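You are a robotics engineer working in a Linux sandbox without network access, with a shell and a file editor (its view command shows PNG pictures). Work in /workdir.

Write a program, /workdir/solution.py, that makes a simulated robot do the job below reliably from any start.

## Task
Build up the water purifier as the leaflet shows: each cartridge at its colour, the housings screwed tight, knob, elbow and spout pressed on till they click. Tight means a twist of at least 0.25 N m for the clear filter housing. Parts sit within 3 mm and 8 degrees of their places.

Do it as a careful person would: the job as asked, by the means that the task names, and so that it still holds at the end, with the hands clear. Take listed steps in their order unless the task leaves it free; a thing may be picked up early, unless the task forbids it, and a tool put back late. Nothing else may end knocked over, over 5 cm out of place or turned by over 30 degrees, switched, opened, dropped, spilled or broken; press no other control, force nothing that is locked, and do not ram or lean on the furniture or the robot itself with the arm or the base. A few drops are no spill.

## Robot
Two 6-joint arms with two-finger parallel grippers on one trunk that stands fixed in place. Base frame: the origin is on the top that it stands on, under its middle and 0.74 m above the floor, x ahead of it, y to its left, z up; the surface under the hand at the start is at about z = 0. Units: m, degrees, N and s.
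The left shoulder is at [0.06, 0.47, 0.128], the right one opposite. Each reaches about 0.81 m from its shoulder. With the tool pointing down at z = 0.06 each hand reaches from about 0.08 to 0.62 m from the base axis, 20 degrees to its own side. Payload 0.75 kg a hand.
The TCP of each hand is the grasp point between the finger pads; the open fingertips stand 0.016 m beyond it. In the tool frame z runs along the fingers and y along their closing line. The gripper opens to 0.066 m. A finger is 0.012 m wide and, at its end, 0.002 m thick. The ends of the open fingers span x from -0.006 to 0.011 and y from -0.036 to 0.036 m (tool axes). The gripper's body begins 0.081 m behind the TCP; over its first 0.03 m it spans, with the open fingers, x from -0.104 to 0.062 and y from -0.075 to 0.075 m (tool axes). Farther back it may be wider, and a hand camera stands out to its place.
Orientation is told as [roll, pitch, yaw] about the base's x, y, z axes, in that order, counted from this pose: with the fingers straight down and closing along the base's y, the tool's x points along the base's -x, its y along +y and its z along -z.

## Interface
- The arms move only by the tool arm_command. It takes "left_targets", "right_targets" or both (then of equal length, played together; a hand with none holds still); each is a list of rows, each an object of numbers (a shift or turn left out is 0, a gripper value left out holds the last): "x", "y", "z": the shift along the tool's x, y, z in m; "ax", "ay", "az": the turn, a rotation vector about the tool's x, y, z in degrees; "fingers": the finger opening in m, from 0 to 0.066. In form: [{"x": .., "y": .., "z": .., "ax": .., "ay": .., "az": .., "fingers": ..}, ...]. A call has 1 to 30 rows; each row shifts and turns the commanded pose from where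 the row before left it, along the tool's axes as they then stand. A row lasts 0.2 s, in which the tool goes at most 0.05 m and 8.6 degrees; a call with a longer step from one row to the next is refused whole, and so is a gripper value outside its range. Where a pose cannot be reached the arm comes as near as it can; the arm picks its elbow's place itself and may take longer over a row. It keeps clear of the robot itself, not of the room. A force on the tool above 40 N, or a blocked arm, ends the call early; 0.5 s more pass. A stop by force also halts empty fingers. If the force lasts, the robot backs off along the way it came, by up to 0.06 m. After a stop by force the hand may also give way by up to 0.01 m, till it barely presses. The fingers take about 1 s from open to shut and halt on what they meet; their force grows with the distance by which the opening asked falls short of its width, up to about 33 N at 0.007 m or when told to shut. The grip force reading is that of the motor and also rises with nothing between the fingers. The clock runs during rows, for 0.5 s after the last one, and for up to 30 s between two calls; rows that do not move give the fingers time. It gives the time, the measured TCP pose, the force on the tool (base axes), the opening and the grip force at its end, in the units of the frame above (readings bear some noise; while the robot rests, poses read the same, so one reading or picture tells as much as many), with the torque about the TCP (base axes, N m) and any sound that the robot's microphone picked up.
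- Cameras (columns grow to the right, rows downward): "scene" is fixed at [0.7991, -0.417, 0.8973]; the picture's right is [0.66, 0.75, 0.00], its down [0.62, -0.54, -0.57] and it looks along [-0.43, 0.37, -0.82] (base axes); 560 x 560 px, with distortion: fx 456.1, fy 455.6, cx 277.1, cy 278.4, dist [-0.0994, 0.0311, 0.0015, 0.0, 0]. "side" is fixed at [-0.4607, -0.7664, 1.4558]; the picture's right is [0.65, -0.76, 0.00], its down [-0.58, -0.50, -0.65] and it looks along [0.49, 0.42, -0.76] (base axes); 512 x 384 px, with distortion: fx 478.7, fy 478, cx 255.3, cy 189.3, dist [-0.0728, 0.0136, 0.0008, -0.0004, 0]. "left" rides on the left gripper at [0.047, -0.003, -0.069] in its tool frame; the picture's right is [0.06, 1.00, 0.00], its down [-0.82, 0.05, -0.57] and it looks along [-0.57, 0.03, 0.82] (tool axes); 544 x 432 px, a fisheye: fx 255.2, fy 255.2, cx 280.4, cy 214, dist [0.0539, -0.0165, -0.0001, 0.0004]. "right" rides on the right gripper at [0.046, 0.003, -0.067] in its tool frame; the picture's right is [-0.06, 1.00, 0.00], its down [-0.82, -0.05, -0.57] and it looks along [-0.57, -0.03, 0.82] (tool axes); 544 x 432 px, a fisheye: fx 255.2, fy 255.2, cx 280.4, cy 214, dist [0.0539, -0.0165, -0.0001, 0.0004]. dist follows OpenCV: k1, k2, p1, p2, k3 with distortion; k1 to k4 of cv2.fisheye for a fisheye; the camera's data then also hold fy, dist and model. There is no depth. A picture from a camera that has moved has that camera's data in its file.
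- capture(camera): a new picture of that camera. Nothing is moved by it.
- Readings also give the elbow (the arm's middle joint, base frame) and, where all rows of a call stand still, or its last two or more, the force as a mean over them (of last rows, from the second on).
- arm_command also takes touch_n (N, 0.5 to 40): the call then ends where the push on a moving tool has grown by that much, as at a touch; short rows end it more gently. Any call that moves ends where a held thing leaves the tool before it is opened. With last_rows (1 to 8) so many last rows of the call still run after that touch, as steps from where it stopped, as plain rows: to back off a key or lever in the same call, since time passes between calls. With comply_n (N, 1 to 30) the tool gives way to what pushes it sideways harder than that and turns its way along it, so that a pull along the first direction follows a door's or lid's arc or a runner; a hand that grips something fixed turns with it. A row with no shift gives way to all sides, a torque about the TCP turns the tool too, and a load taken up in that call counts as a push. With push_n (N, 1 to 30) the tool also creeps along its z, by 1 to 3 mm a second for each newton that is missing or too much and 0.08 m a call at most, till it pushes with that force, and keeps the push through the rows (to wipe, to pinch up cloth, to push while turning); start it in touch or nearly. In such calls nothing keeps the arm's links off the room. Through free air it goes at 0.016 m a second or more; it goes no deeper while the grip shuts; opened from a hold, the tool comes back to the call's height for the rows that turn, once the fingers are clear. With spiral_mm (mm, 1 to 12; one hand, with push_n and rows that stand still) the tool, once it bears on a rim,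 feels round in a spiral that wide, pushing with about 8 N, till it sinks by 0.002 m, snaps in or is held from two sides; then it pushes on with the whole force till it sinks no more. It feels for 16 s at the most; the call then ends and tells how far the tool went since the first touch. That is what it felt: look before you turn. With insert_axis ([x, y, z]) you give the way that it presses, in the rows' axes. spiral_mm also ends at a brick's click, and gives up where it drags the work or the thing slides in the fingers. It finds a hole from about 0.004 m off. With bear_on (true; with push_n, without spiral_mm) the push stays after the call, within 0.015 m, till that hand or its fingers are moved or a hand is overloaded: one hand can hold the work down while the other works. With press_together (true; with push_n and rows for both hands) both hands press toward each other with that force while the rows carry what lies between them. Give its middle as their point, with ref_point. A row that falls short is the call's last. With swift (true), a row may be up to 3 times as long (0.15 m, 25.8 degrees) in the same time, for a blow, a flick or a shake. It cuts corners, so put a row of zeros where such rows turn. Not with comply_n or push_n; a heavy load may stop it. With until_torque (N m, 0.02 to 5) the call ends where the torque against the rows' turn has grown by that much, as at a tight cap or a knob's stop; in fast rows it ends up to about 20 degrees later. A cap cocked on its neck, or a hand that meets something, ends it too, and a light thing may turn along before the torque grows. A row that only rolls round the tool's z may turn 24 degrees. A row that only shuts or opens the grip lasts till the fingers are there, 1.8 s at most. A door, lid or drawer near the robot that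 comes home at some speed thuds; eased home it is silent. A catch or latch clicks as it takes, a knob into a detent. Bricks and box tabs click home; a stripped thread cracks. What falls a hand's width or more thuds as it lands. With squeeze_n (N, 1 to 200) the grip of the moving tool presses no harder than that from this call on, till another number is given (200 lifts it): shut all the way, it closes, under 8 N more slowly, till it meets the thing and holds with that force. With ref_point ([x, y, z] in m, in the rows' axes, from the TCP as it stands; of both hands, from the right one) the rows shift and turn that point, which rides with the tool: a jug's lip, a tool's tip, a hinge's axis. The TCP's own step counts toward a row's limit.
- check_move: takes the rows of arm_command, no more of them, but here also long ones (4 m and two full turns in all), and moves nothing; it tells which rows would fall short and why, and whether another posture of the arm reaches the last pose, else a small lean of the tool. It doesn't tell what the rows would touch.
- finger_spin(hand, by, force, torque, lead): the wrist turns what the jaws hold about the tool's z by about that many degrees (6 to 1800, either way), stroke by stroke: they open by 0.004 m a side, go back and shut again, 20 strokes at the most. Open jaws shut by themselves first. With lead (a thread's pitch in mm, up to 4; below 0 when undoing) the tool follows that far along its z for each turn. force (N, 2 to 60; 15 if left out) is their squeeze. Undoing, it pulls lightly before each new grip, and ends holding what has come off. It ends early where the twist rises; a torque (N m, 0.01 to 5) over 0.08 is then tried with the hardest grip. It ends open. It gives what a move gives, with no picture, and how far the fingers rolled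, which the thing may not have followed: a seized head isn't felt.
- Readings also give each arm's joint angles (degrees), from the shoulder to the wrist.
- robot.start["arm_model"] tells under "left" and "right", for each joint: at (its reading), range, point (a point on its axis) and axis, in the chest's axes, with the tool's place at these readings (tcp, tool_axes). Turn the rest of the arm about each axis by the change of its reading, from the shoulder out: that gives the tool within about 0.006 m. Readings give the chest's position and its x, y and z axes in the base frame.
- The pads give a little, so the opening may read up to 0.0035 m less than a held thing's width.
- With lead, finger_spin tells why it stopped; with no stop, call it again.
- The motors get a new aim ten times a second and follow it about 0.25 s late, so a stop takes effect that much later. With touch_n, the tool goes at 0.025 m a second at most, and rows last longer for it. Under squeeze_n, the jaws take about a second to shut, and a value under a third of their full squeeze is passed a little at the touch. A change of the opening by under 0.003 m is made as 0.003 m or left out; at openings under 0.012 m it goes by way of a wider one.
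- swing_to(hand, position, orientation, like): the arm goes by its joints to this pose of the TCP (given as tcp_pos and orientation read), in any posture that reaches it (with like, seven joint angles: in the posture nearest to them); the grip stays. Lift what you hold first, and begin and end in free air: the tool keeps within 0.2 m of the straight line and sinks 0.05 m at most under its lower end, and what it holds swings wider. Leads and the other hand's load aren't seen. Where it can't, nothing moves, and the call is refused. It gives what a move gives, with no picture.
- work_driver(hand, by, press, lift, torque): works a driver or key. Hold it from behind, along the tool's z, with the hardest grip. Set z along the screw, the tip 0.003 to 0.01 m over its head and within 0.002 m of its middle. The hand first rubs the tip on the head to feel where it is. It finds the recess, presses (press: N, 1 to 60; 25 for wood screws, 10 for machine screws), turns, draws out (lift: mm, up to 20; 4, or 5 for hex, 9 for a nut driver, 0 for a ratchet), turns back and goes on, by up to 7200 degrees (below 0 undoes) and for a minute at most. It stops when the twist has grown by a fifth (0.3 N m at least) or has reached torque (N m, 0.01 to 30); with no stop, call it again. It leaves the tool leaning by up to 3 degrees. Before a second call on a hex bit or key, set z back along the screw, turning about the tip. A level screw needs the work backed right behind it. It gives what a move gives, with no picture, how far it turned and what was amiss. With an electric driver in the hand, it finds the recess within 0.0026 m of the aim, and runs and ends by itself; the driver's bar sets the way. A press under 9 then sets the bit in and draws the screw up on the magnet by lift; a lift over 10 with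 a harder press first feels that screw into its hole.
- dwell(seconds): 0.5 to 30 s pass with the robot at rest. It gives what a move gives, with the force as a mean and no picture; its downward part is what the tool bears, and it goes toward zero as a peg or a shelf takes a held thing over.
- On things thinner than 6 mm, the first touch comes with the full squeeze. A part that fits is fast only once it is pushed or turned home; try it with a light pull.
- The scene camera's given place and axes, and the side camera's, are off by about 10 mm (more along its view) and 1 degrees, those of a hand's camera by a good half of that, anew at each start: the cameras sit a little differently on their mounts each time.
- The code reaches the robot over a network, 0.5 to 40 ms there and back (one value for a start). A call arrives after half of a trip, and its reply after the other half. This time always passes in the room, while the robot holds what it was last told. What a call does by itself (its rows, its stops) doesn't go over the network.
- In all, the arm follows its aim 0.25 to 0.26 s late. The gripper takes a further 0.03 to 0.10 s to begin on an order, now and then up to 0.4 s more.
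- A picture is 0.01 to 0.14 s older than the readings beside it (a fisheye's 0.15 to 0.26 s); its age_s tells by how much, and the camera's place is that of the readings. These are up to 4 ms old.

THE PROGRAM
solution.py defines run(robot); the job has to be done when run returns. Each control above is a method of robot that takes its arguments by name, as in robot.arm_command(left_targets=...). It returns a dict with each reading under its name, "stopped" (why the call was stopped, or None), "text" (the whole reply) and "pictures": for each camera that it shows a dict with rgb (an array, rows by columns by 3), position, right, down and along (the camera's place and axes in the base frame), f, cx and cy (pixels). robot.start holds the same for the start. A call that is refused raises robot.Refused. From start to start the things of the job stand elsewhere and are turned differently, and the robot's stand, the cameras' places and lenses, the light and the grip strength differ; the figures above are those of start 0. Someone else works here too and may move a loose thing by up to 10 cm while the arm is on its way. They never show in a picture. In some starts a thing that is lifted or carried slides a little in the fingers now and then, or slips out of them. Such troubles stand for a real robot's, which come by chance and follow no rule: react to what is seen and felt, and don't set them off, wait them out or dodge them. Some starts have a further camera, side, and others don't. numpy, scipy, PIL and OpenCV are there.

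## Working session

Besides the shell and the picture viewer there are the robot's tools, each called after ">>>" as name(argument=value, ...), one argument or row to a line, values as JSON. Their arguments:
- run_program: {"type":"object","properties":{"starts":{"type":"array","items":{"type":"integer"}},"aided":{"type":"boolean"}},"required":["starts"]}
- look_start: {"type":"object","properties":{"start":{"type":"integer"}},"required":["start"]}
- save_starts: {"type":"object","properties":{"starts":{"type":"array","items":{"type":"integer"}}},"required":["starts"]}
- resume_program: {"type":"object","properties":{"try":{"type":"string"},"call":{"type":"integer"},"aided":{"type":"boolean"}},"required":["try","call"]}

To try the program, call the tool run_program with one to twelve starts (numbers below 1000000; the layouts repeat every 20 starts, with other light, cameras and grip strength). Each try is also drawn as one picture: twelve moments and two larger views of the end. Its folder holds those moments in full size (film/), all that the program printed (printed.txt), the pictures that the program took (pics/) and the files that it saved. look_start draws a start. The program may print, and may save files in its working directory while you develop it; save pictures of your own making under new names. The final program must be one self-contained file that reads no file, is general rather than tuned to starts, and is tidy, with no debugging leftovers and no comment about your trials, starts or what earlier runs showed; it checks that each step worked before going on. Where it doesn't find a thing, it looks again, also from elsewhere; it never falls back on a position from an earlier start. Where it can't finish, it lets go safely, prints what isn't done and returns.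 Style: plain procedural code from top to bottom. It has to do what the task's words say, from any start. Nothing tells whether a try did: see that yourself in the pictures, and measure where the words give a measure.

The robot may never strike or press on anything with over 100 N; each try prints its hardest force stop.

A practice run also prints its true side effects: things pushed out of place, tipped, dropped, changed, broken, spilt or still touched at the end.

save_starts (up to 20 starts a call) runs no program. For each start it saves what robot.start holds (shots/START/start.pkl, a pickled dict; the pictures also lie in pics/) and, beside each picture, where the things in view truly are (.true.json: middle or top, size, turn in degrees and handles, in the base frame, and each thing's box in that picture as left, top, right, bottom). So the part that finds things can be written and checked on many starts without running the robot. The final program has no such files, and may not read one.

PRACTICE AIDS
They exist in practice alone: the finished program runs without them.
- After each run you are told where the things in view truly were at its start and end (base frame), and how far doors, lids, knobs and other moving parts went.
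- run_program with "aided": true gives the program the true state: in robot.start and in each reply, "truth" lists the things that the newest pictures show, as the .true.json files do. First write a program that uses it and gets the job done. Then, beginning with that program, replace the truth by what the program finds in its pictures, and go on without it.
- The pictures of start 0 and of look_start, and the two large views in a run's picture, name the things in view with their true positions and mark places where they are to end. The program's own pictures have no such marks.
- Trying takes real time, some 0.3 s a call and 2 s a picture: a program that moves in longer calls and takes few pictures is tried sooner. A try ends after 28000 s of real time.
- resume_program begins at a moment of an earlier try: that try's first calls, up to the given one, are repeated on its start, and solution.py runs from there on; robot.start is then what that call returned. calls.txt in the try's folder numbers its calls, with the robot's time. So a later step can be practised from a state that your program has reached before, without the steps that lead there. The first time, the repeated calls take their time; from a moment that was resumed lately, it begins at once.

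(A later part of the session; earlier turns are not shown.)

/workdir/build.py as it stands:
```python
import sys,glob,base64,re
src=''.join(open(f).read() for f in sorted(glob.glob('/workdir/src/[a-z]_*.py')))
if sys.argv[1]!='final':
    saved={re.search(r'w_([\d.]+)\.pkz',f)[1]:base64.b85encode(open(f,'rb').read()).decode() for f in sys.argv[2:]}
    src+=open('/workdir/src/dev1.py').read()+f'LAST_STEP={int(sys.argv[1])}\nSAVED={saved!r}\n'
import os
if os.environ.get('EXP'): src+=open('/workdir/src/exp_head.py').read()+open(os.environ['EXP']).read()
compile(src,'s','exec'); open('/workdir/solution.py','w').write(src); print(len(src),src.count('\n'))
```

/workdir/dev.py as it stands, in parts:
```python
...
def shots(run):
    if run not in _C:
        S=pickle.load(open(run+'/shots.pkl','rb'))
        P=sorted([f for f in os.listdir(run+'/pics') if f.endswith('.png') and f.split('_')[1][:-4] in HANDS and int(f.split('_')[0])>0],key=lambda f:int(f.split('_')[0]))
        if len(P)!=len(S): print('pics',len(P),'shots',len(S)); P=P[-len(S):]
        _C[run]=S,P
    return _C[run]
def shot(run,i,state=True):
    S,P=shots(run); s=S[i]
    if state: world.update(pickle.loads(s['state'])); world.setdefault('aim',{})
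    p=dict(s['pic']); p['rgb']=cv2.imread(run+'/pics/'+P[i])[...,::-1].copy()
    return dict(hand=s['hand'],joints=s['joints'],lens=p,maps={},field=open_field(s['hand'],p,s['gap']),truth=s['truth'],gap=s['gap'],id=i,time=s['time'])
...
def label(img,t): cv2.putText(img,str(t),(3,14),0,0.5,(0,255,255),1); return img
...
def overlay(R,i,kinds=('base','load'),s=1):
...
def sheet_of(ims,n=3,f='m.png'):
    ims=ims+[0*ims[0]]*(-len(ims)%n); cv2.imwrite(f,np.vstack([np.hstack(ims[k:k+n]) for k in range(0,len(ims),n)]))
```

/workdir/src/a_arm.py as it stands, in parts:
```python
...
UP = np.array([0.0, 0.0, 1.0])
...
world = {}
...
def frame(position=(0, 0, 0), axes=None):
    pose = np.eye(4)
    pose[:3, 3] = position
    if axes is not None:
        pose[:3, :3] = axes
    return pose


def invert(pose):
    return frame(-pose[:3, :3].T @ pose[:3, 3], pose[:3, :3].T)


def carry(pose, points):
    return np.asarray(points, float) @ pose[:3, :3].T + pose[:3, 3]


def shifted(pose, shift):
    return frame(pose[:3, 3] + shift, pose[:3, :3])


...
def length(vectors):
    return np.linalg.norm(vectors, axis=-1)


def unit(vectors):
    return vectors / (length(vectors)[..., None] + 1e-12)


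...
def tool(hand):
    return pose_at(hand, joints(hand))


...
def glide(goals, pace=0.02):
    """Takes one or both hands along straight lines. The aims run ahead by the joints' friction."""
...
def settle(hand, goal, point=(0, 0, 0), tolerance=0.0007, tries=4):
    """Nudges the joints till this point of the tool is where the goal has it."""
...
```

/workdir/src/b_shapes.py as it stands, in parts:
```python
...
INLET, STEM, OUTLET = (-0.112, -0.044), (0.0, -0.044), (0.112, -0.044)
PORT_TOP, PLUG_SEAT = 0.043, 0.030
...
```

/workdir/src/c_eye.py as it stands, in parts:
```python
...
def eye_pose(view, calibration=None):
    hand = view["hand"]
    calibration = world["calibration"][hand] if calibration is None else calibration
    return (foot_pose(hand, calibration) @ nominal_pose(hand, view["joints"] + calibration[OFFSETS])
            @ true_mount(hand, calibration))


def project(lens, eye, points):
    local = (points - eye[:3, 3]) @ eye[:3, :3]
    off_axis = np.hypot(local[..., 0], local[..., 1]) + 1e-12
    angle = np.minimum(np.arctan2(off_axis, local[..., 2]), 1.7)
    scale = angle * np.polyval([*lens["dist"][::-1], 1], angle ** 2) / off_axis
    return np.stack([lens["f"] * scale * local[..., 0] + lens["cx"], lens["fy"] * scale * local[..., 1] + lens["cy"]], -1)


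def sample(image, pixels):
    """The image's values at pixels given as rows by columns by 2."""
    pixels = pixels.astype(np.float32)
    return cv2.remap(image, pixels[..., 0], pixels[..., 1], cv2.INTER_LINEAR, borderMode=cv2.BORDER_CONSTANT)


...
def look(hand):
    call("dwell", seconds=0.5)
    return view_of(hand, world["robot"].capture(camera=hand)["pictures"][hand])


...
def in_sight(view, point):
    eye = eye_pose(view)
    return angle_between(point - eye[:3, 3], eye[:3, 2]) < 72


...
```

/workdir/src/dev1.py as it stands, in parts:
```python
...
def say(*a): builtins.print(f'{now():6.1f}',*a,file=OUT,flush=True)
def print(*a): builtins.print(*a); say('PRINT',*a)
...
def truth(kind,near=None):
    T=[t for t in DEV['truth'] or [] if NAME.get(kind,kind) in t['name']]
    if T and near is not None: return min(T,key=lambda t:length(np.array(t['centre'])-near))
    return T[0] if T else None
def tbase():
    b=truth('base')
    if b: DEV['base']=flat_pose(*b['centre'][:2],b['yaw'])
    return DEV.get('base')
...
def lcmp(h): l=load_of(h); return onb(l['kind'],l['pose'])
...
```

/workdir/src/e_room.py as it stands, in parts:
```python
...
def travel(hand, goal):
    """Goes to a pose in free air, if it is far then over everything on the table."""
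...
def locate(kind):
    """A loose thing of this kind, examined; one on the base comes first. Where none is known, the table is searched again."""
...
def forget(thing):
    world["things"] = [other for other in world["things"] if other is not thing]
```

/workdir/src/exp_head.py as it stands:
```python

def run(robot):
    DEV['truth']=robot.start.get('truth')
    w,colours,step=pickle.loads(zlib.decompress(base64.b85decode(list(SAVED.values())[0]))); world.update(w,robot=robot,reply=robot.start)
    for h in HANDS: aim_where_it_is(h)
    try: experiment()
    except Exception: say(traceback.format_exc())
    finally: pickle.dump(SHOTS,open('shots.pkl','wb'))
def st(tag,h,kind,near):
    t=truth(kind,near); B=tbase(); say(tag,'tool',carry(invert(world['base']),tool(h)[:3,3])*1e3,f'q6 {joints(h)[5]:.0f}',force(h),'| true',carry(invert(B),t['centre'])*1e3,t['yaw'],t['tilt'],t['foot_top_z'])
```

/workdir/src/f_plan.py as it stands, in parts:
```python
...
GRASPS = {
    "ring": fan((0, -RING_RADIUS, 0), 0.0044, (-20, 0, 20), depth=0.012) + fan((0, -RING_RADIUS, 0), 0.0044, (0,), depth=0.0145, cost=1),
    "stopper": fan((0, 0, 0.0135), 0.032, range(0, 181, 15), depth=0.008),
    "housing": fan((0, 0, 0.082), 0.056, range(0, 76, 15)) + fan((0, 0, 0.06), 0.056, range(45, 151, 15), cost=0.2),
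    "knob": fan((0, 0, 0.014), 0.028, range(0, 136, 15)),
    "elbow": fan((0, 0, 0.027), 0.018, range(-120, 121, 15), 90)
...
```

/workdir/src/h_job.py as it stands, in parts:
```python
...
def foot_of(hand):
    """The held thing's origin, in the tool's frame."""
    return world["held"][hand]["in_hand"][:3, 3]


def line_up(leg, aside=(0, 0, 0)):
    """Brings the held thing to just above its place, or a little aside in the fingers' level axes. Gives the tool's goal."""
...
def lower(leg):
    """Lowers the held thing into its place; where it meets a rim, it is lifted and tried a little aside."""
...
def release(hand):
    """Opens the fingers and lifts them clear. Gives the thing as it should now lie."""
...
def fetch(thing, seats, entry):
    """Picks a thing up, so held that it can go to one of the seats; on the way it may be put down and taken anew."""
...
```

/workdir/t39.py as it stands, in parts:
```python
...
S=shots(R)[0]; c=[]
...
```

View /workdir/m.png

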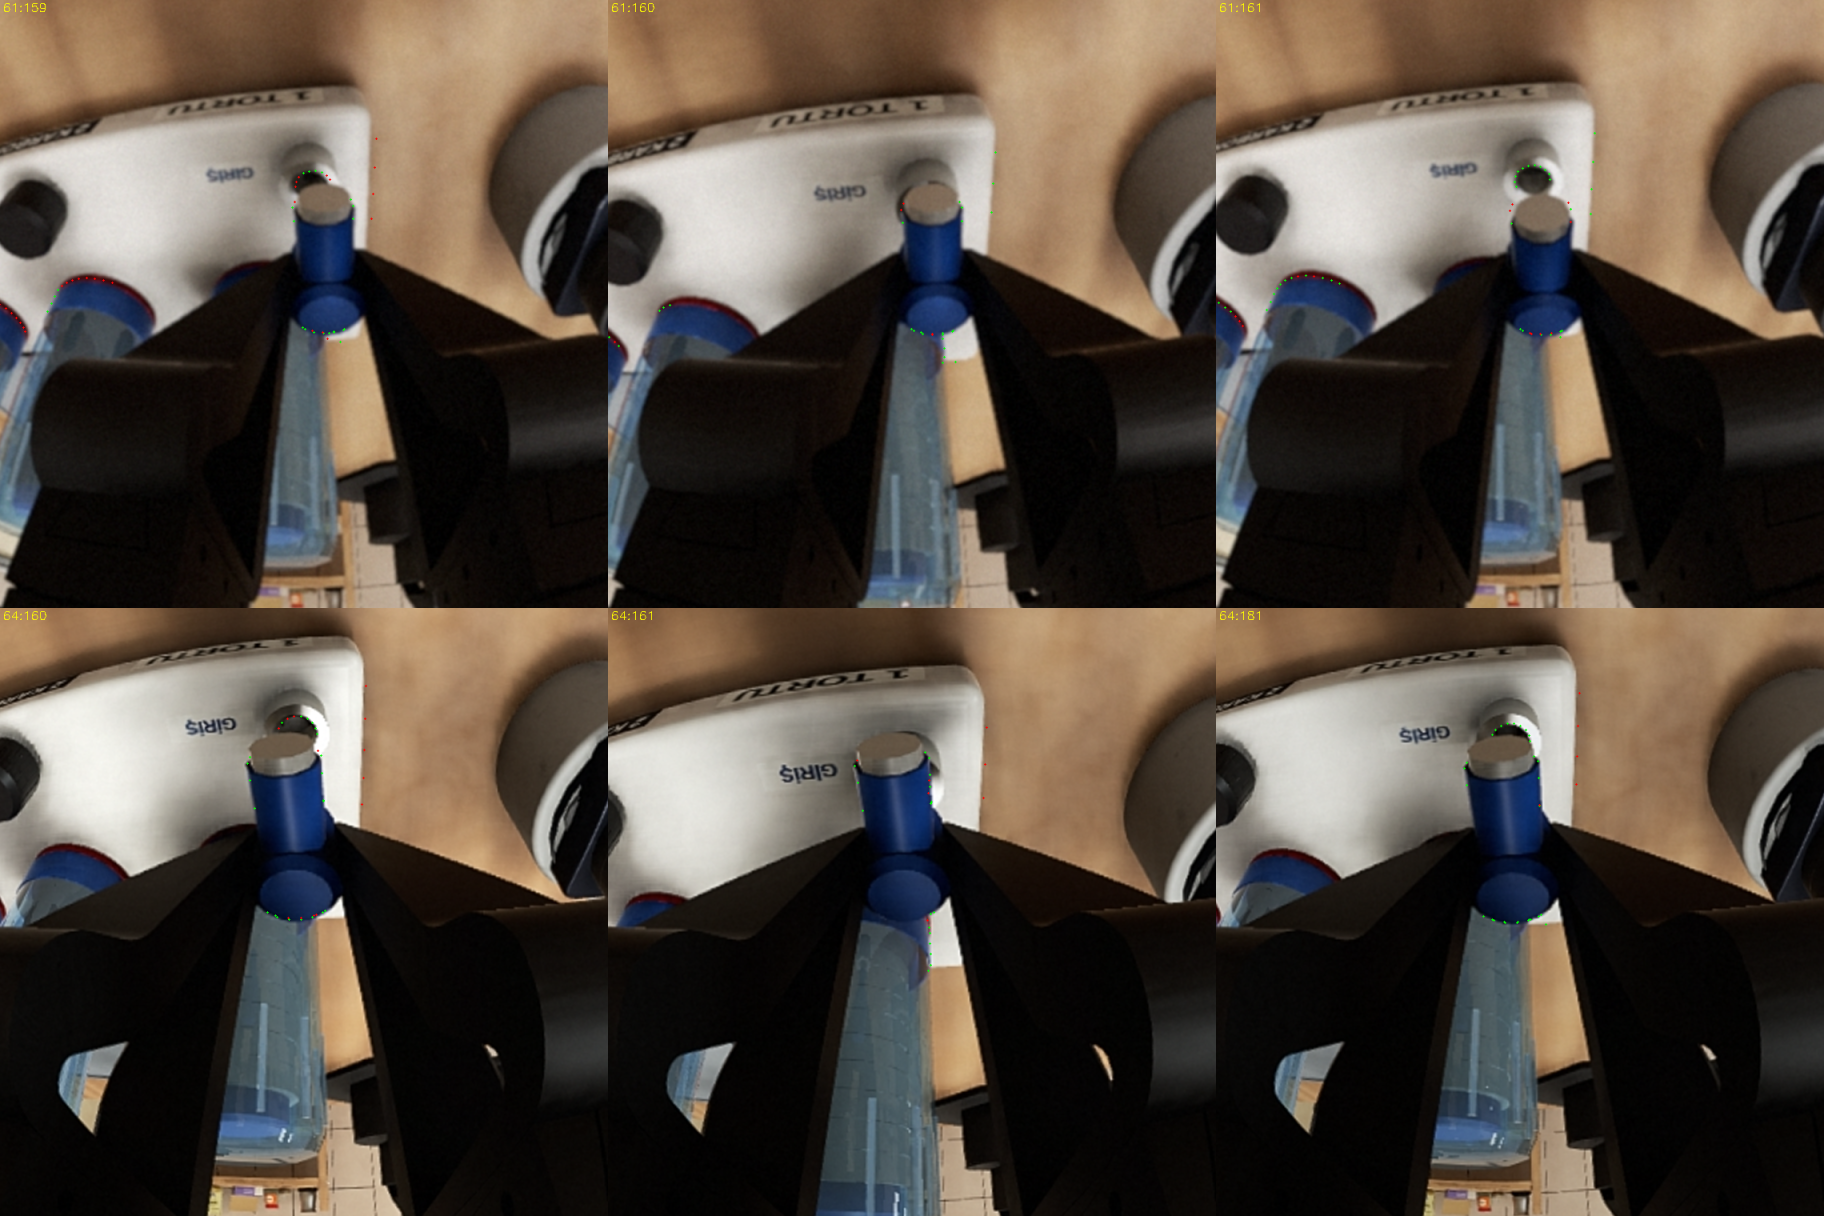

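```bash
cd /workdir && cat > x_peck.py <<'E'
def pecks(h,kind,goal,offs):
    foot=foot_of(h); B=invert(world['base']); rim=0.012
    def pos(): return B[:3,:3]@(carry(tool(h),foot)-carry(goal,foot))*1e3-[0,0,12]
    def tt():
        t=truth(kind,carry(goal,foot)); return (t['tilt'],t['yaw'],t['foot_top_z'],(carry(invert(tbase()),t['centre'])*1e3).round(1).tolist()) if t else None
    for dx,dy in offs:
        aim=shifted(goal,world['base'][:3,:3]@[dx*1e-3,dy*1e-3,0]); n=DEV['n']
        settle(h,shifted(aim,(rim+0.003)*UP),foot,0.0004,4); p0=pos()
        settle(h,shifted(aim,(rim-0.002)*UP),foot,0.0002,1); p1=pos(); f1=world['reply'][h+'_contact_force']
        p2=None
        if p1[2]<0.5:
            settle(h,shifted(aim,(rim-0.005)*UP),foot,0.0002,1); p2=pos()
        say('peck',(dx,dy),p0,p1,p2,f1,world['reply'][h+'_contact_force'],tt(),DEV['n']-n)
        here=tool(h); settle(h,shifted(here,(0.004-pos()[2]*1e-3)*UP),foot,0.0002,1)
def experiment():
    world.update(begun='elbow',searches=0)
    for kind,port in(('elbow',INLET),('spout',OUTLET)):
        world['begun']=kind
        if kind=='spout': GRASPS['spout'][:]=[g for g in GRASPS['spout'] if g['pose'][1,0]>0.3]
        seat=frame([*port,PLUG_SEAT]); thing=locate(kind); leg=fetch(thing,[shifted(seat,0.001*UP)],0.013); h=leg['hand']
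        g=leg['after']@invert(world['held'][h]['in_hand'])
        travel(h,shifted(g,0.06*UP))
        for o in([0,0,.06],[.02,0,.045],[-.02,0,.045],[0,0.0,.045]):
            glide({h:shifted(g,np.array(o))}); look(h); say('look',len(SHOTS)-1,o,lcmp(h))
        goal=line_up(leg)
        r=3 if kind=='elbow' else 2
        offs=sorted(itertools.product(range(-r,r+1),repeat=2),key=lambda o:(round(np.hypot(*o),1),np.arctan2(*o)))
        offs=[o for o in offs if np.hypot(*o)<3.2]
        for k in range(0,len(offs),10):
            pecks(h,kind,goal,offs[k:k+10]); look(h); say('look',len(SHOTS)-1)
        lower(leg); t=release(h); forget(t)
E
EXP=x_peck.py python3 build.py 15 runs/031_start63/w_1276.3.pkz; grep " 1276.3 s" runs/031_start63/calls.txt
```

```text
957728 2070
911 1276.3 s dwell
```

>>> resume_program(
  try="031_start63",
  call=911,
  aided=true,
)

```text
start 63: the program ran to its end; ended at 1696 s after 539 calls; force stops 0; side effects: none; picture: runs/032_start63/film.png
truly, at the start (base frame, m): purifier base middle [0.359, -0.014, 0.029], turned 43.0 degrees; red sealing ring middle [0.31, 0.373, 0.013], turned -90.0 degrees; white filter cartridge middle [0.446, 0.319, 0.047], turned 173.0 degrees; blue cartridge stopper middle [0.528, 0.237, 0.013], turned -92.0 degrees; red sealing ring middle [0.31, 0.285, 0.013], turned -90.0 degrees; black filter cartridge middle [0.499, 0.174, 0.047], turned -107.0 degrees; blue cartridge stopper middle [0.448, 0.398, 0.013], turned 116.0 degrees; red sealing ring middle [0.31, 0.197, 0.013], turned -90.0 degrees; orange filter cartridge middle [0.511, 0.367, 0.047], turned 28.0 degrees; blue cartridge stopper middle [0.395, 0.197, 0.013], turned -90.0 degrees; clear filter housing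 middle [0.48, -0.237, 0.061], turned -90.0 degrees; clear filter housing middle [0.48, -0.325, 0.061], turned -90.0 degrees; clear filter housing middle [0.49, -0.399, 0.032], turned 139.0 degrees; blue inlet elbow middle [0.373, -0.35, 0.022], turned -90.0 degrees; black flow knob middle [0.289, -0.427, 0.014], turned 29.0 degrees; swan neck spout middle [0.359, -0.255, 0.076], turned -90.0 degrees
truly, at the end (base frame, m): purifier base middle [0.247, 0.004, 0.029], turned -4.0 degrees; red sealing ring middle [0.337, 0.026, 0.032], turned -53.0 degrees; white filter cartridge middle [0.162, 0.038, 0.087], turned 93.0 degrees; blue cartridge stopper middle [0.337, 0.026, 0.13], turned -157.0 degrees; red sealing ring middle [0.249, 0.032, 0.032], turned -66.0 degrees; black filter cartridge middle [0.249, 0.032, 0.087], turned -65.0 degrees; blue cartridge stopper middle [0.162, 0.037, 0.13], turned 52.0 degrees; red sealing ring middle [0.161, 0.039, 0.032], turned -66.0 degrees; orange filter cartridge middle [0.337, 0.026, 0.087], turned -6.0 degrees; blue cartridge stopper middle [0.249, 0.033, 0.13], turned -109.0 degrees; clear filter housing middle [0.162, 0.039, 0.091], turned -99.0 degrees; clear filter housing middle [0.25, 0.032, 0.091], turned -24.0 degrees; clear filter housing middle [0.337, 0.025, 0.091], turned -102.0 degrees; blue inlet elbow middle [0.132, -0.044, 0.049], turned -4.0 degrees; black flow knob middle [0.244, -0.04, 0.044], turned 12.0 degrees; swan neck spout middle [0.35, -0.077, 0.094], turned -14.0 degrees
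```

```bash
cd /workdir; cut -c1-220 runs/032_start63/out.txt
```

```text
1283.6  examine #0 True elbow [ 375.2 -352.8   21.8] y-90 t0 | err [ 0.3 -0.  -0.2] y-90.0 t0 share 0.83  
1283.6  plan right cost 0.9 final True tilts 15 15 point [ 0.  0. 27.]
1292.3  picked #2 ('elbow', 0.85, 35) elbow [ 374.3 -353.2   50.3] y-90 t1 | err [ 0.3  0.6 -1.7] y-91.0 t0 g 0.0165
1298.2 look 3 [0, 0, 0.06] onbase [-111.7  -57.2  109.9] t0.1 | true [-112.5  -54.   111. ] y-1 t0 z[0.093, 0.129]
1300.2 look 4 [0.02, 0, 0.045] onbase [-92.7 -55.9  94.6] t0.1 | true [-93.6 -52.7  95. ] y-1 t0 z[0.077, 0.114]
1302.2 look 5 [-0.02, 0, 0.045] onbase [-132.3  -59.5   92.4] t0.3 | true [-133.5  -55.4   93. ] y-1 t0 z[0.075, 0.111]
1304.2 look 6 [0, 0.0, 0.045] onbase [-111.5  -58.2   94.5] t0.2 | true [-112.4  -55.    95. ] y-1 t0 z[0.077, 0.114]
1306.0   load #7 [(0.88, 14), (0.15, 3), (0.0, 0)] d [-1.1  0.1 -1.3] [-0.2 -0.2 -0.1]
1306.0   base #7 (0.8, 28) 35 d [-0.1  1.1  0.3] 0.3
1308.4   load #8 [(0.88, 14), (0.14, 2), (0.09, 1)] d [ 0.5  0.1 -0.5] [-0.2 -0.7 -0.1]
1308.4   base #8 (0.38, 3) 8 d [0. 0. 0.] 0.0
1309.2  lined up onbase [-111.7  -57.9   67.9] t0.3 | true [-112.5  -54.    67. ] y-2 t1 z[0.049, 0.085]
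1312.9 peck (0, 0) [-0.4  0.5  3.8] [-0.6  1.9  1.7] None [0.0, 2.1, 11.0] [0.0, 2.1, 11.0] (0, -6.0, [0.043, 0.08], [-112.6, -53.0, 62.0]) 5
1316.5 peck (-1, 0) [-1.2 -0.3  2.7] [-1.2  0.9  1.4] None [0.0, 1.6, 11.9] [0.0, 1.6, 11.9] (1, -5.0, [0.043, 0.079], [-113.6, -53.1, 61.0]) 4
1320.9 peck (0, 1) [-0.3 -0.6  1.7] [-0.4  0.8  0.5] None [-0.3, 0.9, 12.2] [-0.3, 0.9, 12.2] (1, -6.0, [0.042, 0.079], [-112.5, -54.0, 61.0]) 5
1325.6 peck (1, 0) [1.3 1.9 3.5] [1.1 0.7 0.8] None [0.0, 0.6, 7.2] [0.0, 0.6, 7.2] (0, -6.0, [0.043, 0.079], [-111.5, -53.9, 61.0]) 5
1330.7 peck (0, -1) [-0.4 -0.8  3.4] [ 0.1 -1.2 -1. ] [ 0.3 -1.  -4.4] [0.3, 2.8, 4.8] [0.4, 3.0, 4.7] (1, -6.0, [0.037, 0.074], [-112.4, -55.0, 56.0]) 6
1334.3 peck (-1, -1) [-1.1 -1.   3. ] [-0.4 -1.1 -0.5] [-0.2 -1.2 -5. ] [0.4, 2.7, 4.6] [0.8, 2.6, 5.2] (1, -6.0, [0.036, 0.073], [-112.4, -55.0, 55.0]) 4
1338.7 peck (-1, 1) [-1.   0.6  2.9] [-1.2  2.1  2.1] None [1.4, 3.2, 10.1] [1.4, 3.2, 10.1] (1, -6.0, [0.043, 0.08], [-113.6, -52.1, 62.0]) 5
1343.1 peck (1, 1) [1.  1.4 3.3] [1.  2.9 2.2] None [1.6, 4.3, 11.6] [1.6, 4.3, 11.6] (2, -6.0, [0.043, 0.08], [-111.7, -51.9, 62.0]) 5
1348.2 peck (1, -1) [ 1.2 -0.7  3.1] [ 0.8 -1.3 -0.1] [ 0.5 -0.7 -4.4] [0.2, 1.1, 4.7] [0.1, 0.5, 4.9] (1, -6.0, [0.037, 0.074], [-112.4, -55.0, 55.0]) 6
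1352.8 peck (-2, 0) [-2.5  0.3  3.2] [-2.5  1.6  2.4] None [-0.1, 0.9, 7.9] [-0.1, 0.9, 7.9] (2, -6.0, [0.043, 0.08], [-114.6, -52.1, 62.0]) 5
1354.6 look 9
1358.3 peck (0, 2) [0.  2.4 3.7] [-0.2  3.3  2.3] None [0.1, 2.6, 9.1] [0.1, 2.6, 9.1] (1, -6.0, [0.043, 0.08], [-112.7, -51.0, 62.0]) 5
1362.6 peck (2, 0) [ 2.3 -0.3  3.1] [1.9 0.5 1.5] None [1.2, 3.4, 11.5] [1.2, 3.4, 11.5] (1, -6.0, [0.043, 0.08], [-110.5, -53.8, 61.0]) 5
1367.8 peck (0, -2) [-0.3 -0.9  3.6] [ 0.4 -1.6  0. ] [ 0.2 -1.6 -3.4] [0.0, 1.4, 4.6] [1.0, 2.2, 5.0] (1, -6.0, [0.038, 0.075], [-112.4, -56.0, 56.0]) 6
1372.3 peck (-1, -2) [-0.7 -1.9  3.3] [-1.  -1.5  0.5] [-0.2 -1.5 -4.2] [2.0, 1.1, 7.6] [0.5, 2.6, 4.6] (2, -6.0, [0.037, 0.074], [-112.4, -56.0, 55.0]) 5
1376.0 peck (-2, -1) [-2.3 -1.2  2.9] [-1.5 -0.4  1.1] None [0.8, 0.7, 10.0] [0.8, 0.7, 10.0] (2, -6.0, [0.042, 0.079], [-113.5, -54.0, 61.0]) 4
1380.5 peck (-2, 1) [-2.2  0.6  2.6] [-2.1  1.9  1.9] None [-0.1, 0.9, 8.7] [-0.1, 0.9, 8.7] (2, -6.0, [0.043, 0.08], [-114.6, -52.1, 62.0]) 5
1385.3 peck (-1, 2) [-1.1  1.8  2. ] [-1.   3.6  2.1] None [1.8, 4.6, 9.6] [1.8, 4.6, 9.6] (2, -6.0, [0.043, 0.08], [-113.8, -50.1, 62.0]) 5
1389.7 peck (1, 2) [0.5 1.  3.5] [0.8 3.6 1.8] None [-0.2, 4.1, 10.5] [-0.2, 4.1, 10.5] (2, -6.0, [0.043, 0.08], [-111.7, -50.9, 62.0]) 5
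1394.1 peck (2, 1) [1.3 0.9 3.3] [2.  2.7 2.2] None [0.3, 2.9, 11.5] [0.3, 2.9, 11.5] (1, -6.0, [0.043, 0.08], [-110.7, -51.8, 62.0]) 5
1398.5 peck (2, -1) [ 1.6 -1.2  2.7] [2.  0.1 1.4] None [0.3, 1.0, 6.9] [0.3, 1.0, 6.9] (1, -6.0, [0.043, 0.08], [-110.5, -53.8, 61.0]) 5
1400.2 look 10
1404.6 peck (1, -2) [ 0.1 -3.1  1.9] [ 0.9 -1.8 -0. ] [ 0.4 -1.6 -4.3] [-0.6, 2.3, 4.2] [-0.8, 0.1, 3.0] (1, -6.0, [0.037, 0.074], [-112.4, -56.0, 56.0]) 6
1409.9 peck (-2, -2) [-2.1 -1.3  2.4] [-0.6 -1.   0.3] [-0.2 -1.8 -3.9] [0.4, 1.4, 4.2] [1.2, 1.5, 4.7] (2, -6.0, [0.037, 0.074], [-112.4, -56.0, 56.0]) 6
1413.6 peck (-2, 2) [-1.7  2.2  2.7] [-1.8  3.9  2.1] None [1.1, 3.4, 10.0] [1.1, 3.4, 10.0] (2, -6.0, [0.043, 0.08], [-114.8, -50.1, 62.0]) 4
1418.0 peck (2, 2) [1.9 2.4 2.1] [1.9 3.3 2. ] None [0.1, 1.5, 7.6] [0.1, 1.5, 7.6] (2, -6.0, [0.043, 0.08], [-110.7, -50.8, 62.0]) 5
1423.3 peck (2, -2) [ 1.6 -3.8  1.9] [ 1.1 -1.5 -0.1] [ 0.8 -1.8 -3.9] [-0.8, 1.5, 6.1] [-0.8, 2.5, 5.2] (2, -6.0, [0.037, 0.075], [-111.4, -55.9, 56.0]) 6
1427.7 peck (-3, 0) [-3.1 -0.5  2.8] [-2.9  1.1  2.1] None [1.4, 2.9, 8.9] [1.4, 2.9, 8.9] (2, -6.0, [0.043, 0.08], [-115.6, -53.2, 62.0]) 5
1432.1 peck (0, 3) [-0.1  2.7  2.3] [0.2 4.8 2.1] None [0.7, 3.3, 12.7] [0.7, 3.3, 12.7] (2, -6.0, [0.043, 0.08], [-112.9, -49.0, 62.0]) 5
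1436.5 peck (3, 0) [2.7 0.6 3.8] [3.  0.8 1.8] None [-1.0, -3.8, 7.1] [-1.0, -3.8, 7.1] (2, -6.0, [0.043, 0.08], [-109.5, -53.8, 62.0]) 5
1441.7 peck (0, -3) [-0.4 -3.4  3.7] [ 0.1 -2.3 -0. ] [ 0.3 -2.  -3.8] [0.1, 2.5, 4.8] [0.0, 2.2, 4.5] (2, -6.0, [0.037, 0.075], [-112.4, -56.0, 56.0]) 6
1446.2 peck (-1, -3) [-1.2 -2.9  3.5] [-0.9 -1.9  0.2] [-0.1 -1.8 -3.7] [1.2, 2.3, 5.2] [0.0, 1.6, 4.9] (2, -6.0, [0.037, 0.075], [-112.4, -56.0, 56.0]) 5
1448.0 look 11
1451.8 peck (-3, -1) [-3.6 -0.   3.5] [-2.8  0.6  1.6] None [-0.6, 1.9, 8.5] [-0.6, 1.9, 8.5] (2, -6.0, [0.043, 0.08], [-115.6, -53.2, 62.0]) 5
1456.1 peck (-3, 1) [-3.1  0.5  2.5] [-3.6  2.6  1.9] None [0.1, 4.3, 11.9] [0.1, 4.3, 11.9] (2, -6.0, [0.043, 0.08], [-115.7, -51.2, 62.0]) 5
1460.6 peck (-1, 3) [-1.4  2.9  2.2] [-1.3  4.2  1.9] None [0.6, 5.1, 11.4] [0.6, 5.1, 11.4] (2, -6.0, [0.043, 0.08], [-113.8, -50.1, 62.0]) 5
1465.1 peck (1, 3) [1.1 2.8 2.8] [1.  4.3 1.8] None [1.3, 1.8, 8.5] [1.3, 1.8, 8.5] (2, -6.0, [0.043, 0.08], [-111.8, -49.9, 62.0]) 5
1469.7 peck (3, 1) [1.7 0.6 3.1] [2.1 0.5 1.6] None [0.6, 1.1, 12.3] [0.6, 1.1, 12.3] (1, -6.0, [0.043, 0.08], [-110.6, -52.8, 62.0]) 5
1474.0 peck (3, -1) [ 2.5 -1.6  2.4] [ 2.5 -0.5  1.3] None [-0.8, -0.6, 11.1] [-0.8, -0.6, 11.1] (1, -6.0, [0.043, 0.08], [-110.4, -54.8, 61.0]) 5
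1479.3 peck (1, -3) [ 0.8 -2.9  3.6] [ 1.2 -2.   0.2] [ 0.3 -1.8 -3. ] [0.1, 1.2, 5.9] [0.9, 2.2, 3.8] (1, -6.0, [0.039, 0.076], [-112.4, -56.0, 57.0]) 6
1481.1 look 12
1482.9   load #13 [(0.93, 13), (0.18, 3), (0.19, 3)] d [-0.   0.3 -0.5] [ 0.3 -0.8  0.2]
1482.9   base #13 (0.89, 8) 9 d [ 0.6  0.3 -0.3] -0.1
1485.7   load #14 [(0.85, 11), (0.2, 2), (0.09, 1)] d [ 0.2 -0.1 -0.3] [ 0.3 -1.5  0.1]
1485.7   base #14 (0.62, 5) 8 d [ 0.3  0.3 -0. ] -0.2
1488.9  lined up onbase [-112.2  -57.6   64.8] t0.5 | true [-112.5  -54.    63. ] y-2 t2 z[0.044, 0.082]
1492.9   load #15 [(0.86, 12), (0.79, 11), (0.17, 3)] d [ 0.2 -0.2 -0.2] [-0.2  0.  -0. ]
1492.9   base #15 (0.92, 11) 12 d [ 0.4  0.4 -0.3] -0.3
1497.3   load #16 [(0.69, 11), (0.25, 2), (0.08, 1)] d [ 0.4  0.  -0.5] [-0.2  0.3 -0.1]
1497.3   base #16 (0.67, 6) 9 d [0.1 0.3 0. ] -0.2
1498.9  lined up onbase [-112.6  -55.1   66.4] t0.1 | true [-112.7  -51.    65. ] y-2 t4 z[0.046, 0.084]
1503.1   load #17 [(0.76, 13), (0.28, 5), (0.18, 3)] d [ 0.5 -0.  -1. ] [-0.2 -0.2 -0.1]
1503.1   base #17 (0.92, 11) 12 d [ 0.6  0.1 -0.5] -0.1
1505.9   load #18 [(0.6, 9), (0.17, 2), (0.15, 2)] d [0. 0. 0.] [0. 0. 0.]
1505.9   base #18 (0.62, 5) 8 d [ 0.5  0.4 -0.1] -0.2
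1508.1  lined up onbase [-111.8  -58.8   66.9] t0.1 | true [-112.5  -54.    66. ] y-2 t9 z[0.045, 0.087]
1513.7   load #19 [(0.75, 12), (0.26, 5), (0.26, 5)] d [ 0.7  0.3 -0.8] [0.1 0.2 0.1]
1513.7   base #19 (0.8, 8) 10 d [ 0.3  0.5 -0.3] -0.2
1516.7   load #20 [(0.73, 11), (0.36, 4), (0.07, 1)] d [-0.7 -0.   0.3] [0.3 0.7 0.1]
1516.7   base #20 (1.0, 3) 3 d [ 0.9 -0.1 -0. ] 0.3
1518.3  lined up onbase [-112.4  -57.9   66.6] t0.2 | true [-112.6  -53.    65. ] y-2 t6 z[0.045, 0.085]
1520.5  lowered onbase [-111.8  -58.8   52.3] t0.4 | true [-112.5  -54.    50. ] y-2 t6 z[0.03, 0.071] F[1.1, 0.2, 13.6] T[-0.33, 0.12, 0.01] g0.0165
1523.5  released onbase [-111.8  -58.8   52.3] t0.4 | true [-111.4  -55.9   49. ] y0 t5 z[0.029, 0.069]
1531.1  examine #21 True spout [ 359.5 -257.5   76.9] y-90 t3 | err [-0.5  0.3  0.9] y-90.0 t3 share 0.65  
1531.1  plan right cost 1.0 final True tilts 3 0 point [ 0.  0. 60.]
1545.1  picked #23 ('spout', 0.62, 39) spout [ 358.2 -258.7  110.4] y-90 t3 | err [-0.8  1.1  0.4] y-91.0 t3 g 0.0076
1553.8 look 24 [0, 0, 0.06] onbase [111.4 -69.  148.7] t0.7 | true [109.9 -66.5 148. ] y-1 t1 z[0.082, 0.214]
1555.8 look 25 [0.02, 0, 0.045] onbase [133.  -68.  141.5] t0.3 | true [131.9 -66.  141. ] y-1 t0 z[0.075, 0.206]
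1557.9 look 26 [-0.02, 0, 0.045] onbase [ 91.5 -70.1 135.2] t0.5 | true [ 91.  -67.8 135. ] y-1 t1 z[0.069, 0.2]
1560.1 look 27 [0, 0.0, 0.045] onbase [112.1 -69.2 140.1] t0.2 | true [111.  -67.4 139. ] y-1 t0 z[0.074, 0.205]
1561.9   load #28 [(0.67, 8), (0.67, 8), (0.64, 9)] d [0. 0. 0.] [0. 0. 0.]
1561.9   base #28 (0.65, 55) 85 d [ 0.5  0.3 -0.8] 0.2
1564.9   load #29 [(0.55, 6), (0.58, 7), (0.5, 7)] d [0. 0. 0.] [0. 0. 0.]
1564.9   base #29 (0.61, 36) 59 d [ 0.1  0.7 -0.2] 0.2
1564.9  lined up onbase [111.9 -68.  111. ] t0.2 | true [110.9 -66.4 110. ] y-1 t0 z[0.045, 0.175]
1569.4 peck (0, 0) [-0.1 -0.8  2. ] [ 0.1 -0.4 -2.8] [ 0.1 -0.5 -4.8] [10.4, 12.8, 0.7] [2.8, 3.5, 3.1] (1, -5.0, [0.034, 0.165], [110.9, -66.4, 100.0]) 6
1573.8 peck (-1, 0) [-0.6 -0.9  3. ] [-0.1  0.5  1.1] None [1.8, 1.2, 4.4] [1.8, 1.2, 4.4] (1, -5.0, [0.04, 0.172], [110.8, -65.4, 106.0]) 5
1578.9 peck (0, 1) [-0.4  0.   2.2] [0.4 1.2 0. ] [ 0.5  1.3 -4.6] [7.1, 9.6, 3.8] [3.6, 3.0, 4.2] (2, -5.0, [0.035, 0.167], [111.8, -64.4, 101.0]) 6
1584.0 peck (1, 0) [-0.1 -1.1  3.1] [ 0.8  0.1 -2.7] [-0.2 -0.7 -4.2] [3.7, 6.5, 3.3] [-7.2, -10.0, -3.1] (1, -5.0, [0.035, 0.167], [111.9, -66.4, 101.0]) 6
1588.4 peck (0, -1) [0.8 0.7 4.8] [1.4 1.4 4.6] None [7.7, 9.3, 13.5] [7.7, 9.3, 13.5] (1, -5.0, [0.043, 0.175], [111.8, -65.4, 109.0]) 5
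1592.0 peck (-1, -1) [-0.9 -0.8  3.5] [ 0.1 -0.9 -1.5] [ 0.1 -1.1 -3.6] [4.1, 4.5, 2.6] [2.3, 1.1, 3.8] (0, -6.0, [0.036, 0.167], [110.9, -66.4, 101.0]) 4
1596.4 peck (-1, 1) [-0.8  2.   4.7] [-0.2  1.9  4.7] None [5.6, 8.7, 14.8] [5.6, 8.7, 14.8] (0, -6.0, [0.044, 0.175], [110.8, -64.4, 109.0]) 5
1601.0 peck (1, 1) [2.2 0.7 4.7] [2.5 3.5 4.4] None [6.6, 7.9, 14.7] [6.6, 7.9, 14.7] (1, -6.0, [0.044, 0.176], [112.7, -63.3, 110.0]) 5
1605.4 peck (1, -1) [ 0.2 -1.5  1.9] [ 0.9 -0.7 -0.3] [ 0.7 -0.9 -3.9] [2.5, 2.7, 4.3] [1.4, 2.7, 4.2] (0, -7.0, [0.036, 0.167], [111.0, -67.4, 101.0]) 6
1609.7 peck (-2, 0) [-4.4  0.3  5.2] [-3.8  3.2  4.1] None [6.3, 10.4, 13.0] [6.3, 10.4, 13.0] (0, -7.0, [0.044, 0.175], [106.7, -63.7, 109.0]) 5
1610.8 look 30
1614.5 peck (0, 2) [-2.   3.6  4.4] [-1.7  3.9  4.4] None [4.4, 8.8, 14.8] [4.4, 8.8, 14.8] (1, -7.0, [0.044, 0.176], [108.6, -62.6, 110.0]) 5
1618.8 peck (2, 0) [ 2.4 -1.5  3.7] [1.4 0.9 1. ] None [1.2, 1.6, 3.2] [1.2, 1.6, 3.2] (2, -8.0, [0.041, 0.173], [111.8, -64.4, 107.0]) 5
1623.9 peck (0, -2) [-0.  -2.2  3.4] [ 0.5 -1.   0.1] [ 0.2 -1.1 -3.4] [2.0, 2.4, 2.7] [1.8, 3.7, 4.6] (1, -8.0, [0.036, 0.167], [110.0, -67.5, 102.0]) 6
1629.0 peck (-1, -2) [-0.9 -2.6  3.2] [-0.4 -1.7 -0.2] [-0.4 -1.5 -2.7] [1.8, 2.4, 3.7] [1.6, 1.5, 3.5] (1, -9.0, [0.037, 0.168], [109.0, -67.6, 102.0]) 6
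1634.4 peck (-2, -1) [-1.1 -1.5  3.7] [-0.6 -1.4 -0.8] [-0.8 -1.7 -3.2] [2.3, 4.0, 4.3] [1.4, -1.2, 3.7] (1, -9.0, [0.036, 0.167], [109.0, -67.6, 102.0]) 6
1639.0 peck (-2, 1) [-2.3  0.4  4.1] [-1.5  1.9  4.3] None [4.0, 4.1, 14.6] [4.0, 4.1, 14.6] (0, -10.0, [0.044, 0.175], [107.7, -63.6, 109.0]) 5
1642.6 peck (-1, 2) [-1.6  2.9  3.9] [-1.6  2.9  3.9] None [0.6, 2.1, 10.2] [0.6, 2.1, 10.2] (1, -10.0, [0.044, 0.175], [107.6, -62.6, 110.0]) 5
1646.2 peck (1, 2) [1.4 2.3 2.9] [0.9 2.6 2.5] None [9.2, 10.7, 4.0] [9.2, 10.7, 4.0] (2, -11.0, [0.042, 0.175], [109.6, -62.5, 109.0]) 5
1650.7 peck (2, 1) [2.2 0.9 3.5] [ 1.5  2.1 -1.5] [ 1.8  2.3 -3.7] [-4.8, -5.0, -1.0] [0.8, 2.1, 3.6] (4, -12.0, [0.036, 0.17], [110.7, -63.4, 103.0]) 5
1656.2 peck (2, -1) [ 2.  -1.1  3.2] [1.3 0.3 0.4] [ 1.1  0.3 -3.1] [1.4, 3.7, 3.0] [2.4, 2.9, 5.2] (2, -11.0, [0.037, 0.17], [109.8, -65.5, 103.0]) 6
1658.0 look 31
1662.4 peck (1, -2) [ 0.7 -0.6  5.5] [ 0.8 -0.8 -1.3] [ 0.6 -1.3 -4.2] [2.4, 4.7, 4.1] [1.7, 3.2, 3.2] (0, -11.0, [0.036, 0.167], [109.0, -67.6, 101.0]) 6
1667.5 peck (-2, -2) [-2.  -0.7  3. ] [-0.3 -2.3 -0.6] [-0.6 -1.9 -2.4] [-1.5, -1.4, 2.5] [2.9, 2.5, 4.6] (1, -12.0, [0.037, 0.169], [108.0, -67.6, 103.0]) 6
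1671.9 peck (-2, 2) [-1.4  2.1  3.6] [-0.6  3.1  3.6] None [1.1, 1.7, 8.2] [1.1, 1.7, 8.2] (1, -12.0, [0.043, 0.175], [107.6, -62.6, 109.0]) 5
1674.8 peck (2, 2) [1.7 1.9 3.5] [1.6 3.3 3.5] None [7.7, 9.1, 12.7] [7.7, 9.1, 12.7] (0, -12.0, [0.044, 0.175], [109.6, -62.5, 109.0]) 4
1679.9 peck (2, -2) [ 1.7 -3.   2.3] [ 0.5 -2.  -2.5] [ 0.7 -1.7 -4.7] [2.1, 2.1, 3.4] [1.6, 3.3, 4.2] (0, -12.0, [0.036, 0.166], [109.0, -67.6, 101.0]) 6
1681.7 look 32
1683.5   load #33 [(0.73, 8), (0.75, 9), (0.57, 8)] d [0. 0. 0.] [0. 0. 0.]
1683.5   base #33 (0.65, 50) 77 d [ 0.4  0.4 -0.9] 0.2
1686.3   load #34 [(0.55, 6), (0.58, 7), (0.4, 6)] d [0. 0. 0.] [0. 0. 0.]
1686.3   base #34 (0.63, 36) 57 d [ 0.1  0.7 -0.3] 0.2
1689.3  lined up onbase [112.5 -67.7 111.7] t0.1 | true [108.8 -65.6 112. ] y-9 t1 z[0.046, 0.178]
1691.8  lowered onbase [112.9 -67.8  96.2] t0.4 | true [108.8 -65.6  97. ] y-9 t0 z[0.031, 0.162] F[2.2, 3.2, 7.9] T[-0.31, 0.12, 0.0] g0.0076
1696.0  released onbase [112.9 -67.8  96.2] t0.4 | true [108.4 -73.6  94. ] y-10 t7 z[0.026, 0.163]
```

```bash
cd /workdir && cat > t41.py <<'E'
exec(open('dev.py').read())
ims=[]
R='runs/032_start63'
for i in (21,22,23,24,28,29):
    im=overlay(R,i,kinds=('base','load','spout'),s=2); ims.append(label(im[0:800,140:980].copy(),f'{R[-2:]}:{i}'))
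sheet_of([cv2.resize(i,None,fx=.75,fy=.75,interpolation=cv2.INTER_AREA) for i in ims],3)
E
python3 t41.py
```

```text
(no output)
```

View /workdir/m.png

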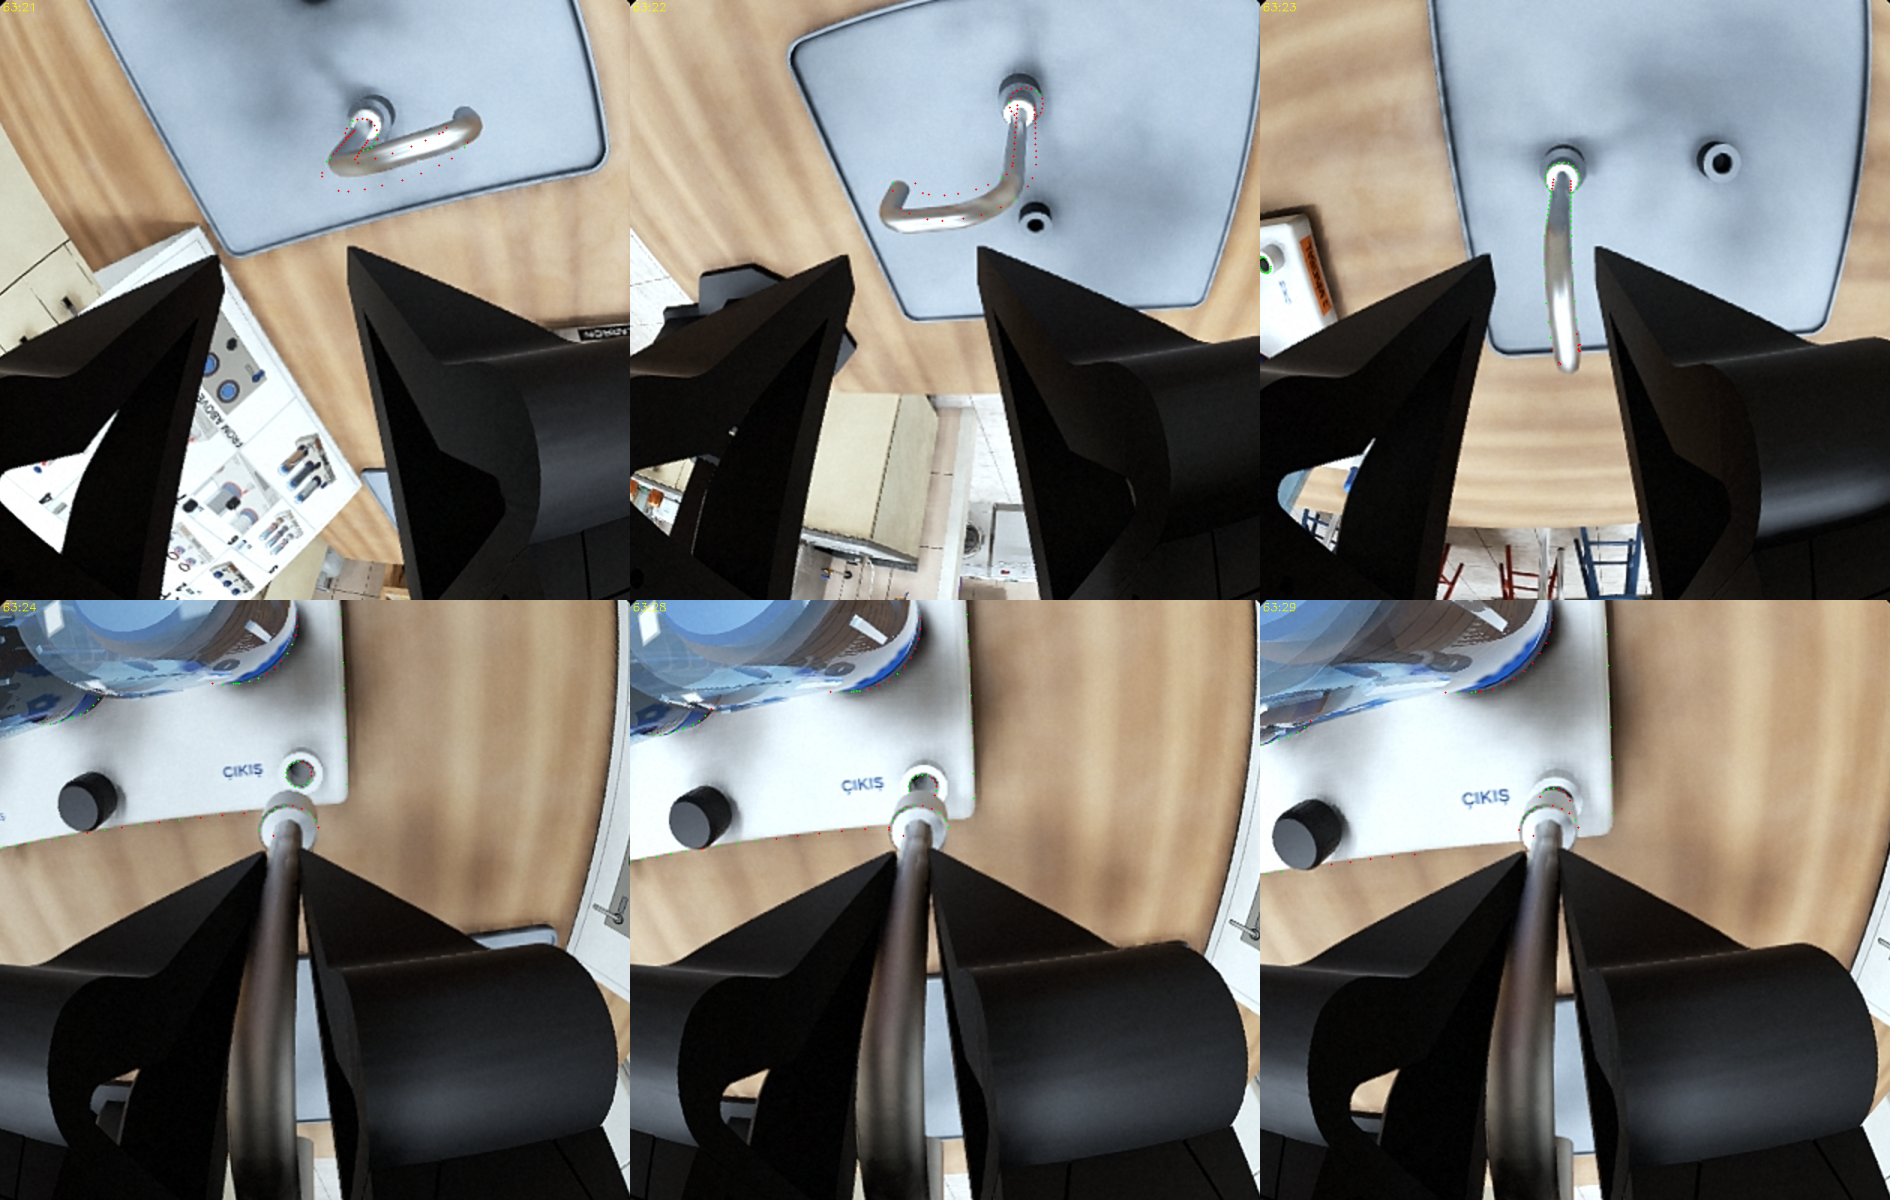

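```bash
cd /workdir && cat t39.py; cat > t42.py <<'E'
exec(open('dev.py').read())
R='runs/031_start64'; S,P=shots(R)
for i in range(198,len(S)):
    v=S[i]; t=[t for t in v['truth'] or [] if 'spout' in t['name']]
    if not t: continue
    v=shot(R,i); c=np.array(t[0]['centre']); e=eye_pose(v)
    if in_sight(v,c) and sample(v['field'],project(v['lens'],e,c)[None,None])[0,0]>0 and length(e[:3,3]-c)<0.34: print(i,v['hand'],round(length(e[:3,3]-c),3),unit(e[:3,3]-c).round(2),t[0]['centre'],t[0]['yaw'],t[0]['tilt'])
E
python3 t42.py
```

```text
exec(open('dev.py').read())
R='runs/031_start64'
ims=[]
pt=np.array([0.377,-0.266,0.011])
S=shots(R)[0]; c=[]
for i in range(199,len(S)):
    v=shot(R,i)
    if nearest_views([v],pt): c.append((length(eye_pose(v)[:3,3]-pt),i))
for d,i in sorted(c)[:4]:
    v=shot(R,i); ims.append(label(crop(v,pt,100,2),f'{i} {d:.2f}'))
for R,i in (('runs/031_start63',152),('runs/031_start63',153),('runs/031_start61',166),('runs/031_start63',158-1)):
    v=shot(R,i); t=[t for t in world['things'] if t['kind']=='spout'][0]
    ims.append(show(v,'spout',t['pose'],None,100,2))
for R,ii,kind in (('runs/031_start66',(150,151),'elbow'),('runs/031_start68',(138,139),'knob'),('runs/031_start64',(152,153),'elbow'),('runs/031_start61',(151,152),'elbow')):
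    V=[shot(R,i) for i in ii]; t=[t for t in world['things'] if t['kind']==kind][0]
    sh=chart(V,area_around(centre_of(t),0.05)); L=layer(sh,'plain',0.004)[1][:50,:50]
    ims.append(cv2.cvtColor(cv2.resize((L*255).astype(np.uint8),(400,400),interpolation=0),cv2.COLOR_GRAY2BGR))
sheet_of(ims,4)
199 right 0.268 [-0.26 -0.3   0.92] [0.378, -0.262, 0.011] 36.0 93
200 right 0.235 [-0.15  0.13  0.98] [0.378, -0.262, 0.011] 36.0 93
213 right 0.314 [-0.05 -0.48  0.88] [0.378, -0.262, 0.011] 36.0 93
214 right 0.29 [0.12 0.   0.99] [0.378, -0.262, 0.011] 36.0 93
215 right 0.284 [-0.26 -0.12  0.96] [0.378, -0.262, 0.011] 36.0 93
217 right 0.313 [-0.16  0.45  0.88] [0.378, -0.262, 0.011] 36.0 93
251 right 0.314 [-0.06 -0.48  0.88] [0.378, -0.262, 0.011] 36.0 93
252 right 0.29 [0.12 0.   0.99] [0.378, -0.262, 0.011] 36.0 93
253 right 0.284 [-0.26 -0.12  0.96] [0.378, -0.262, 0.011] 36.0 93
255 right 0.312 [-0.16  0.45  0.88] [0.378, -0.262, 0.011] 36.0 93
```

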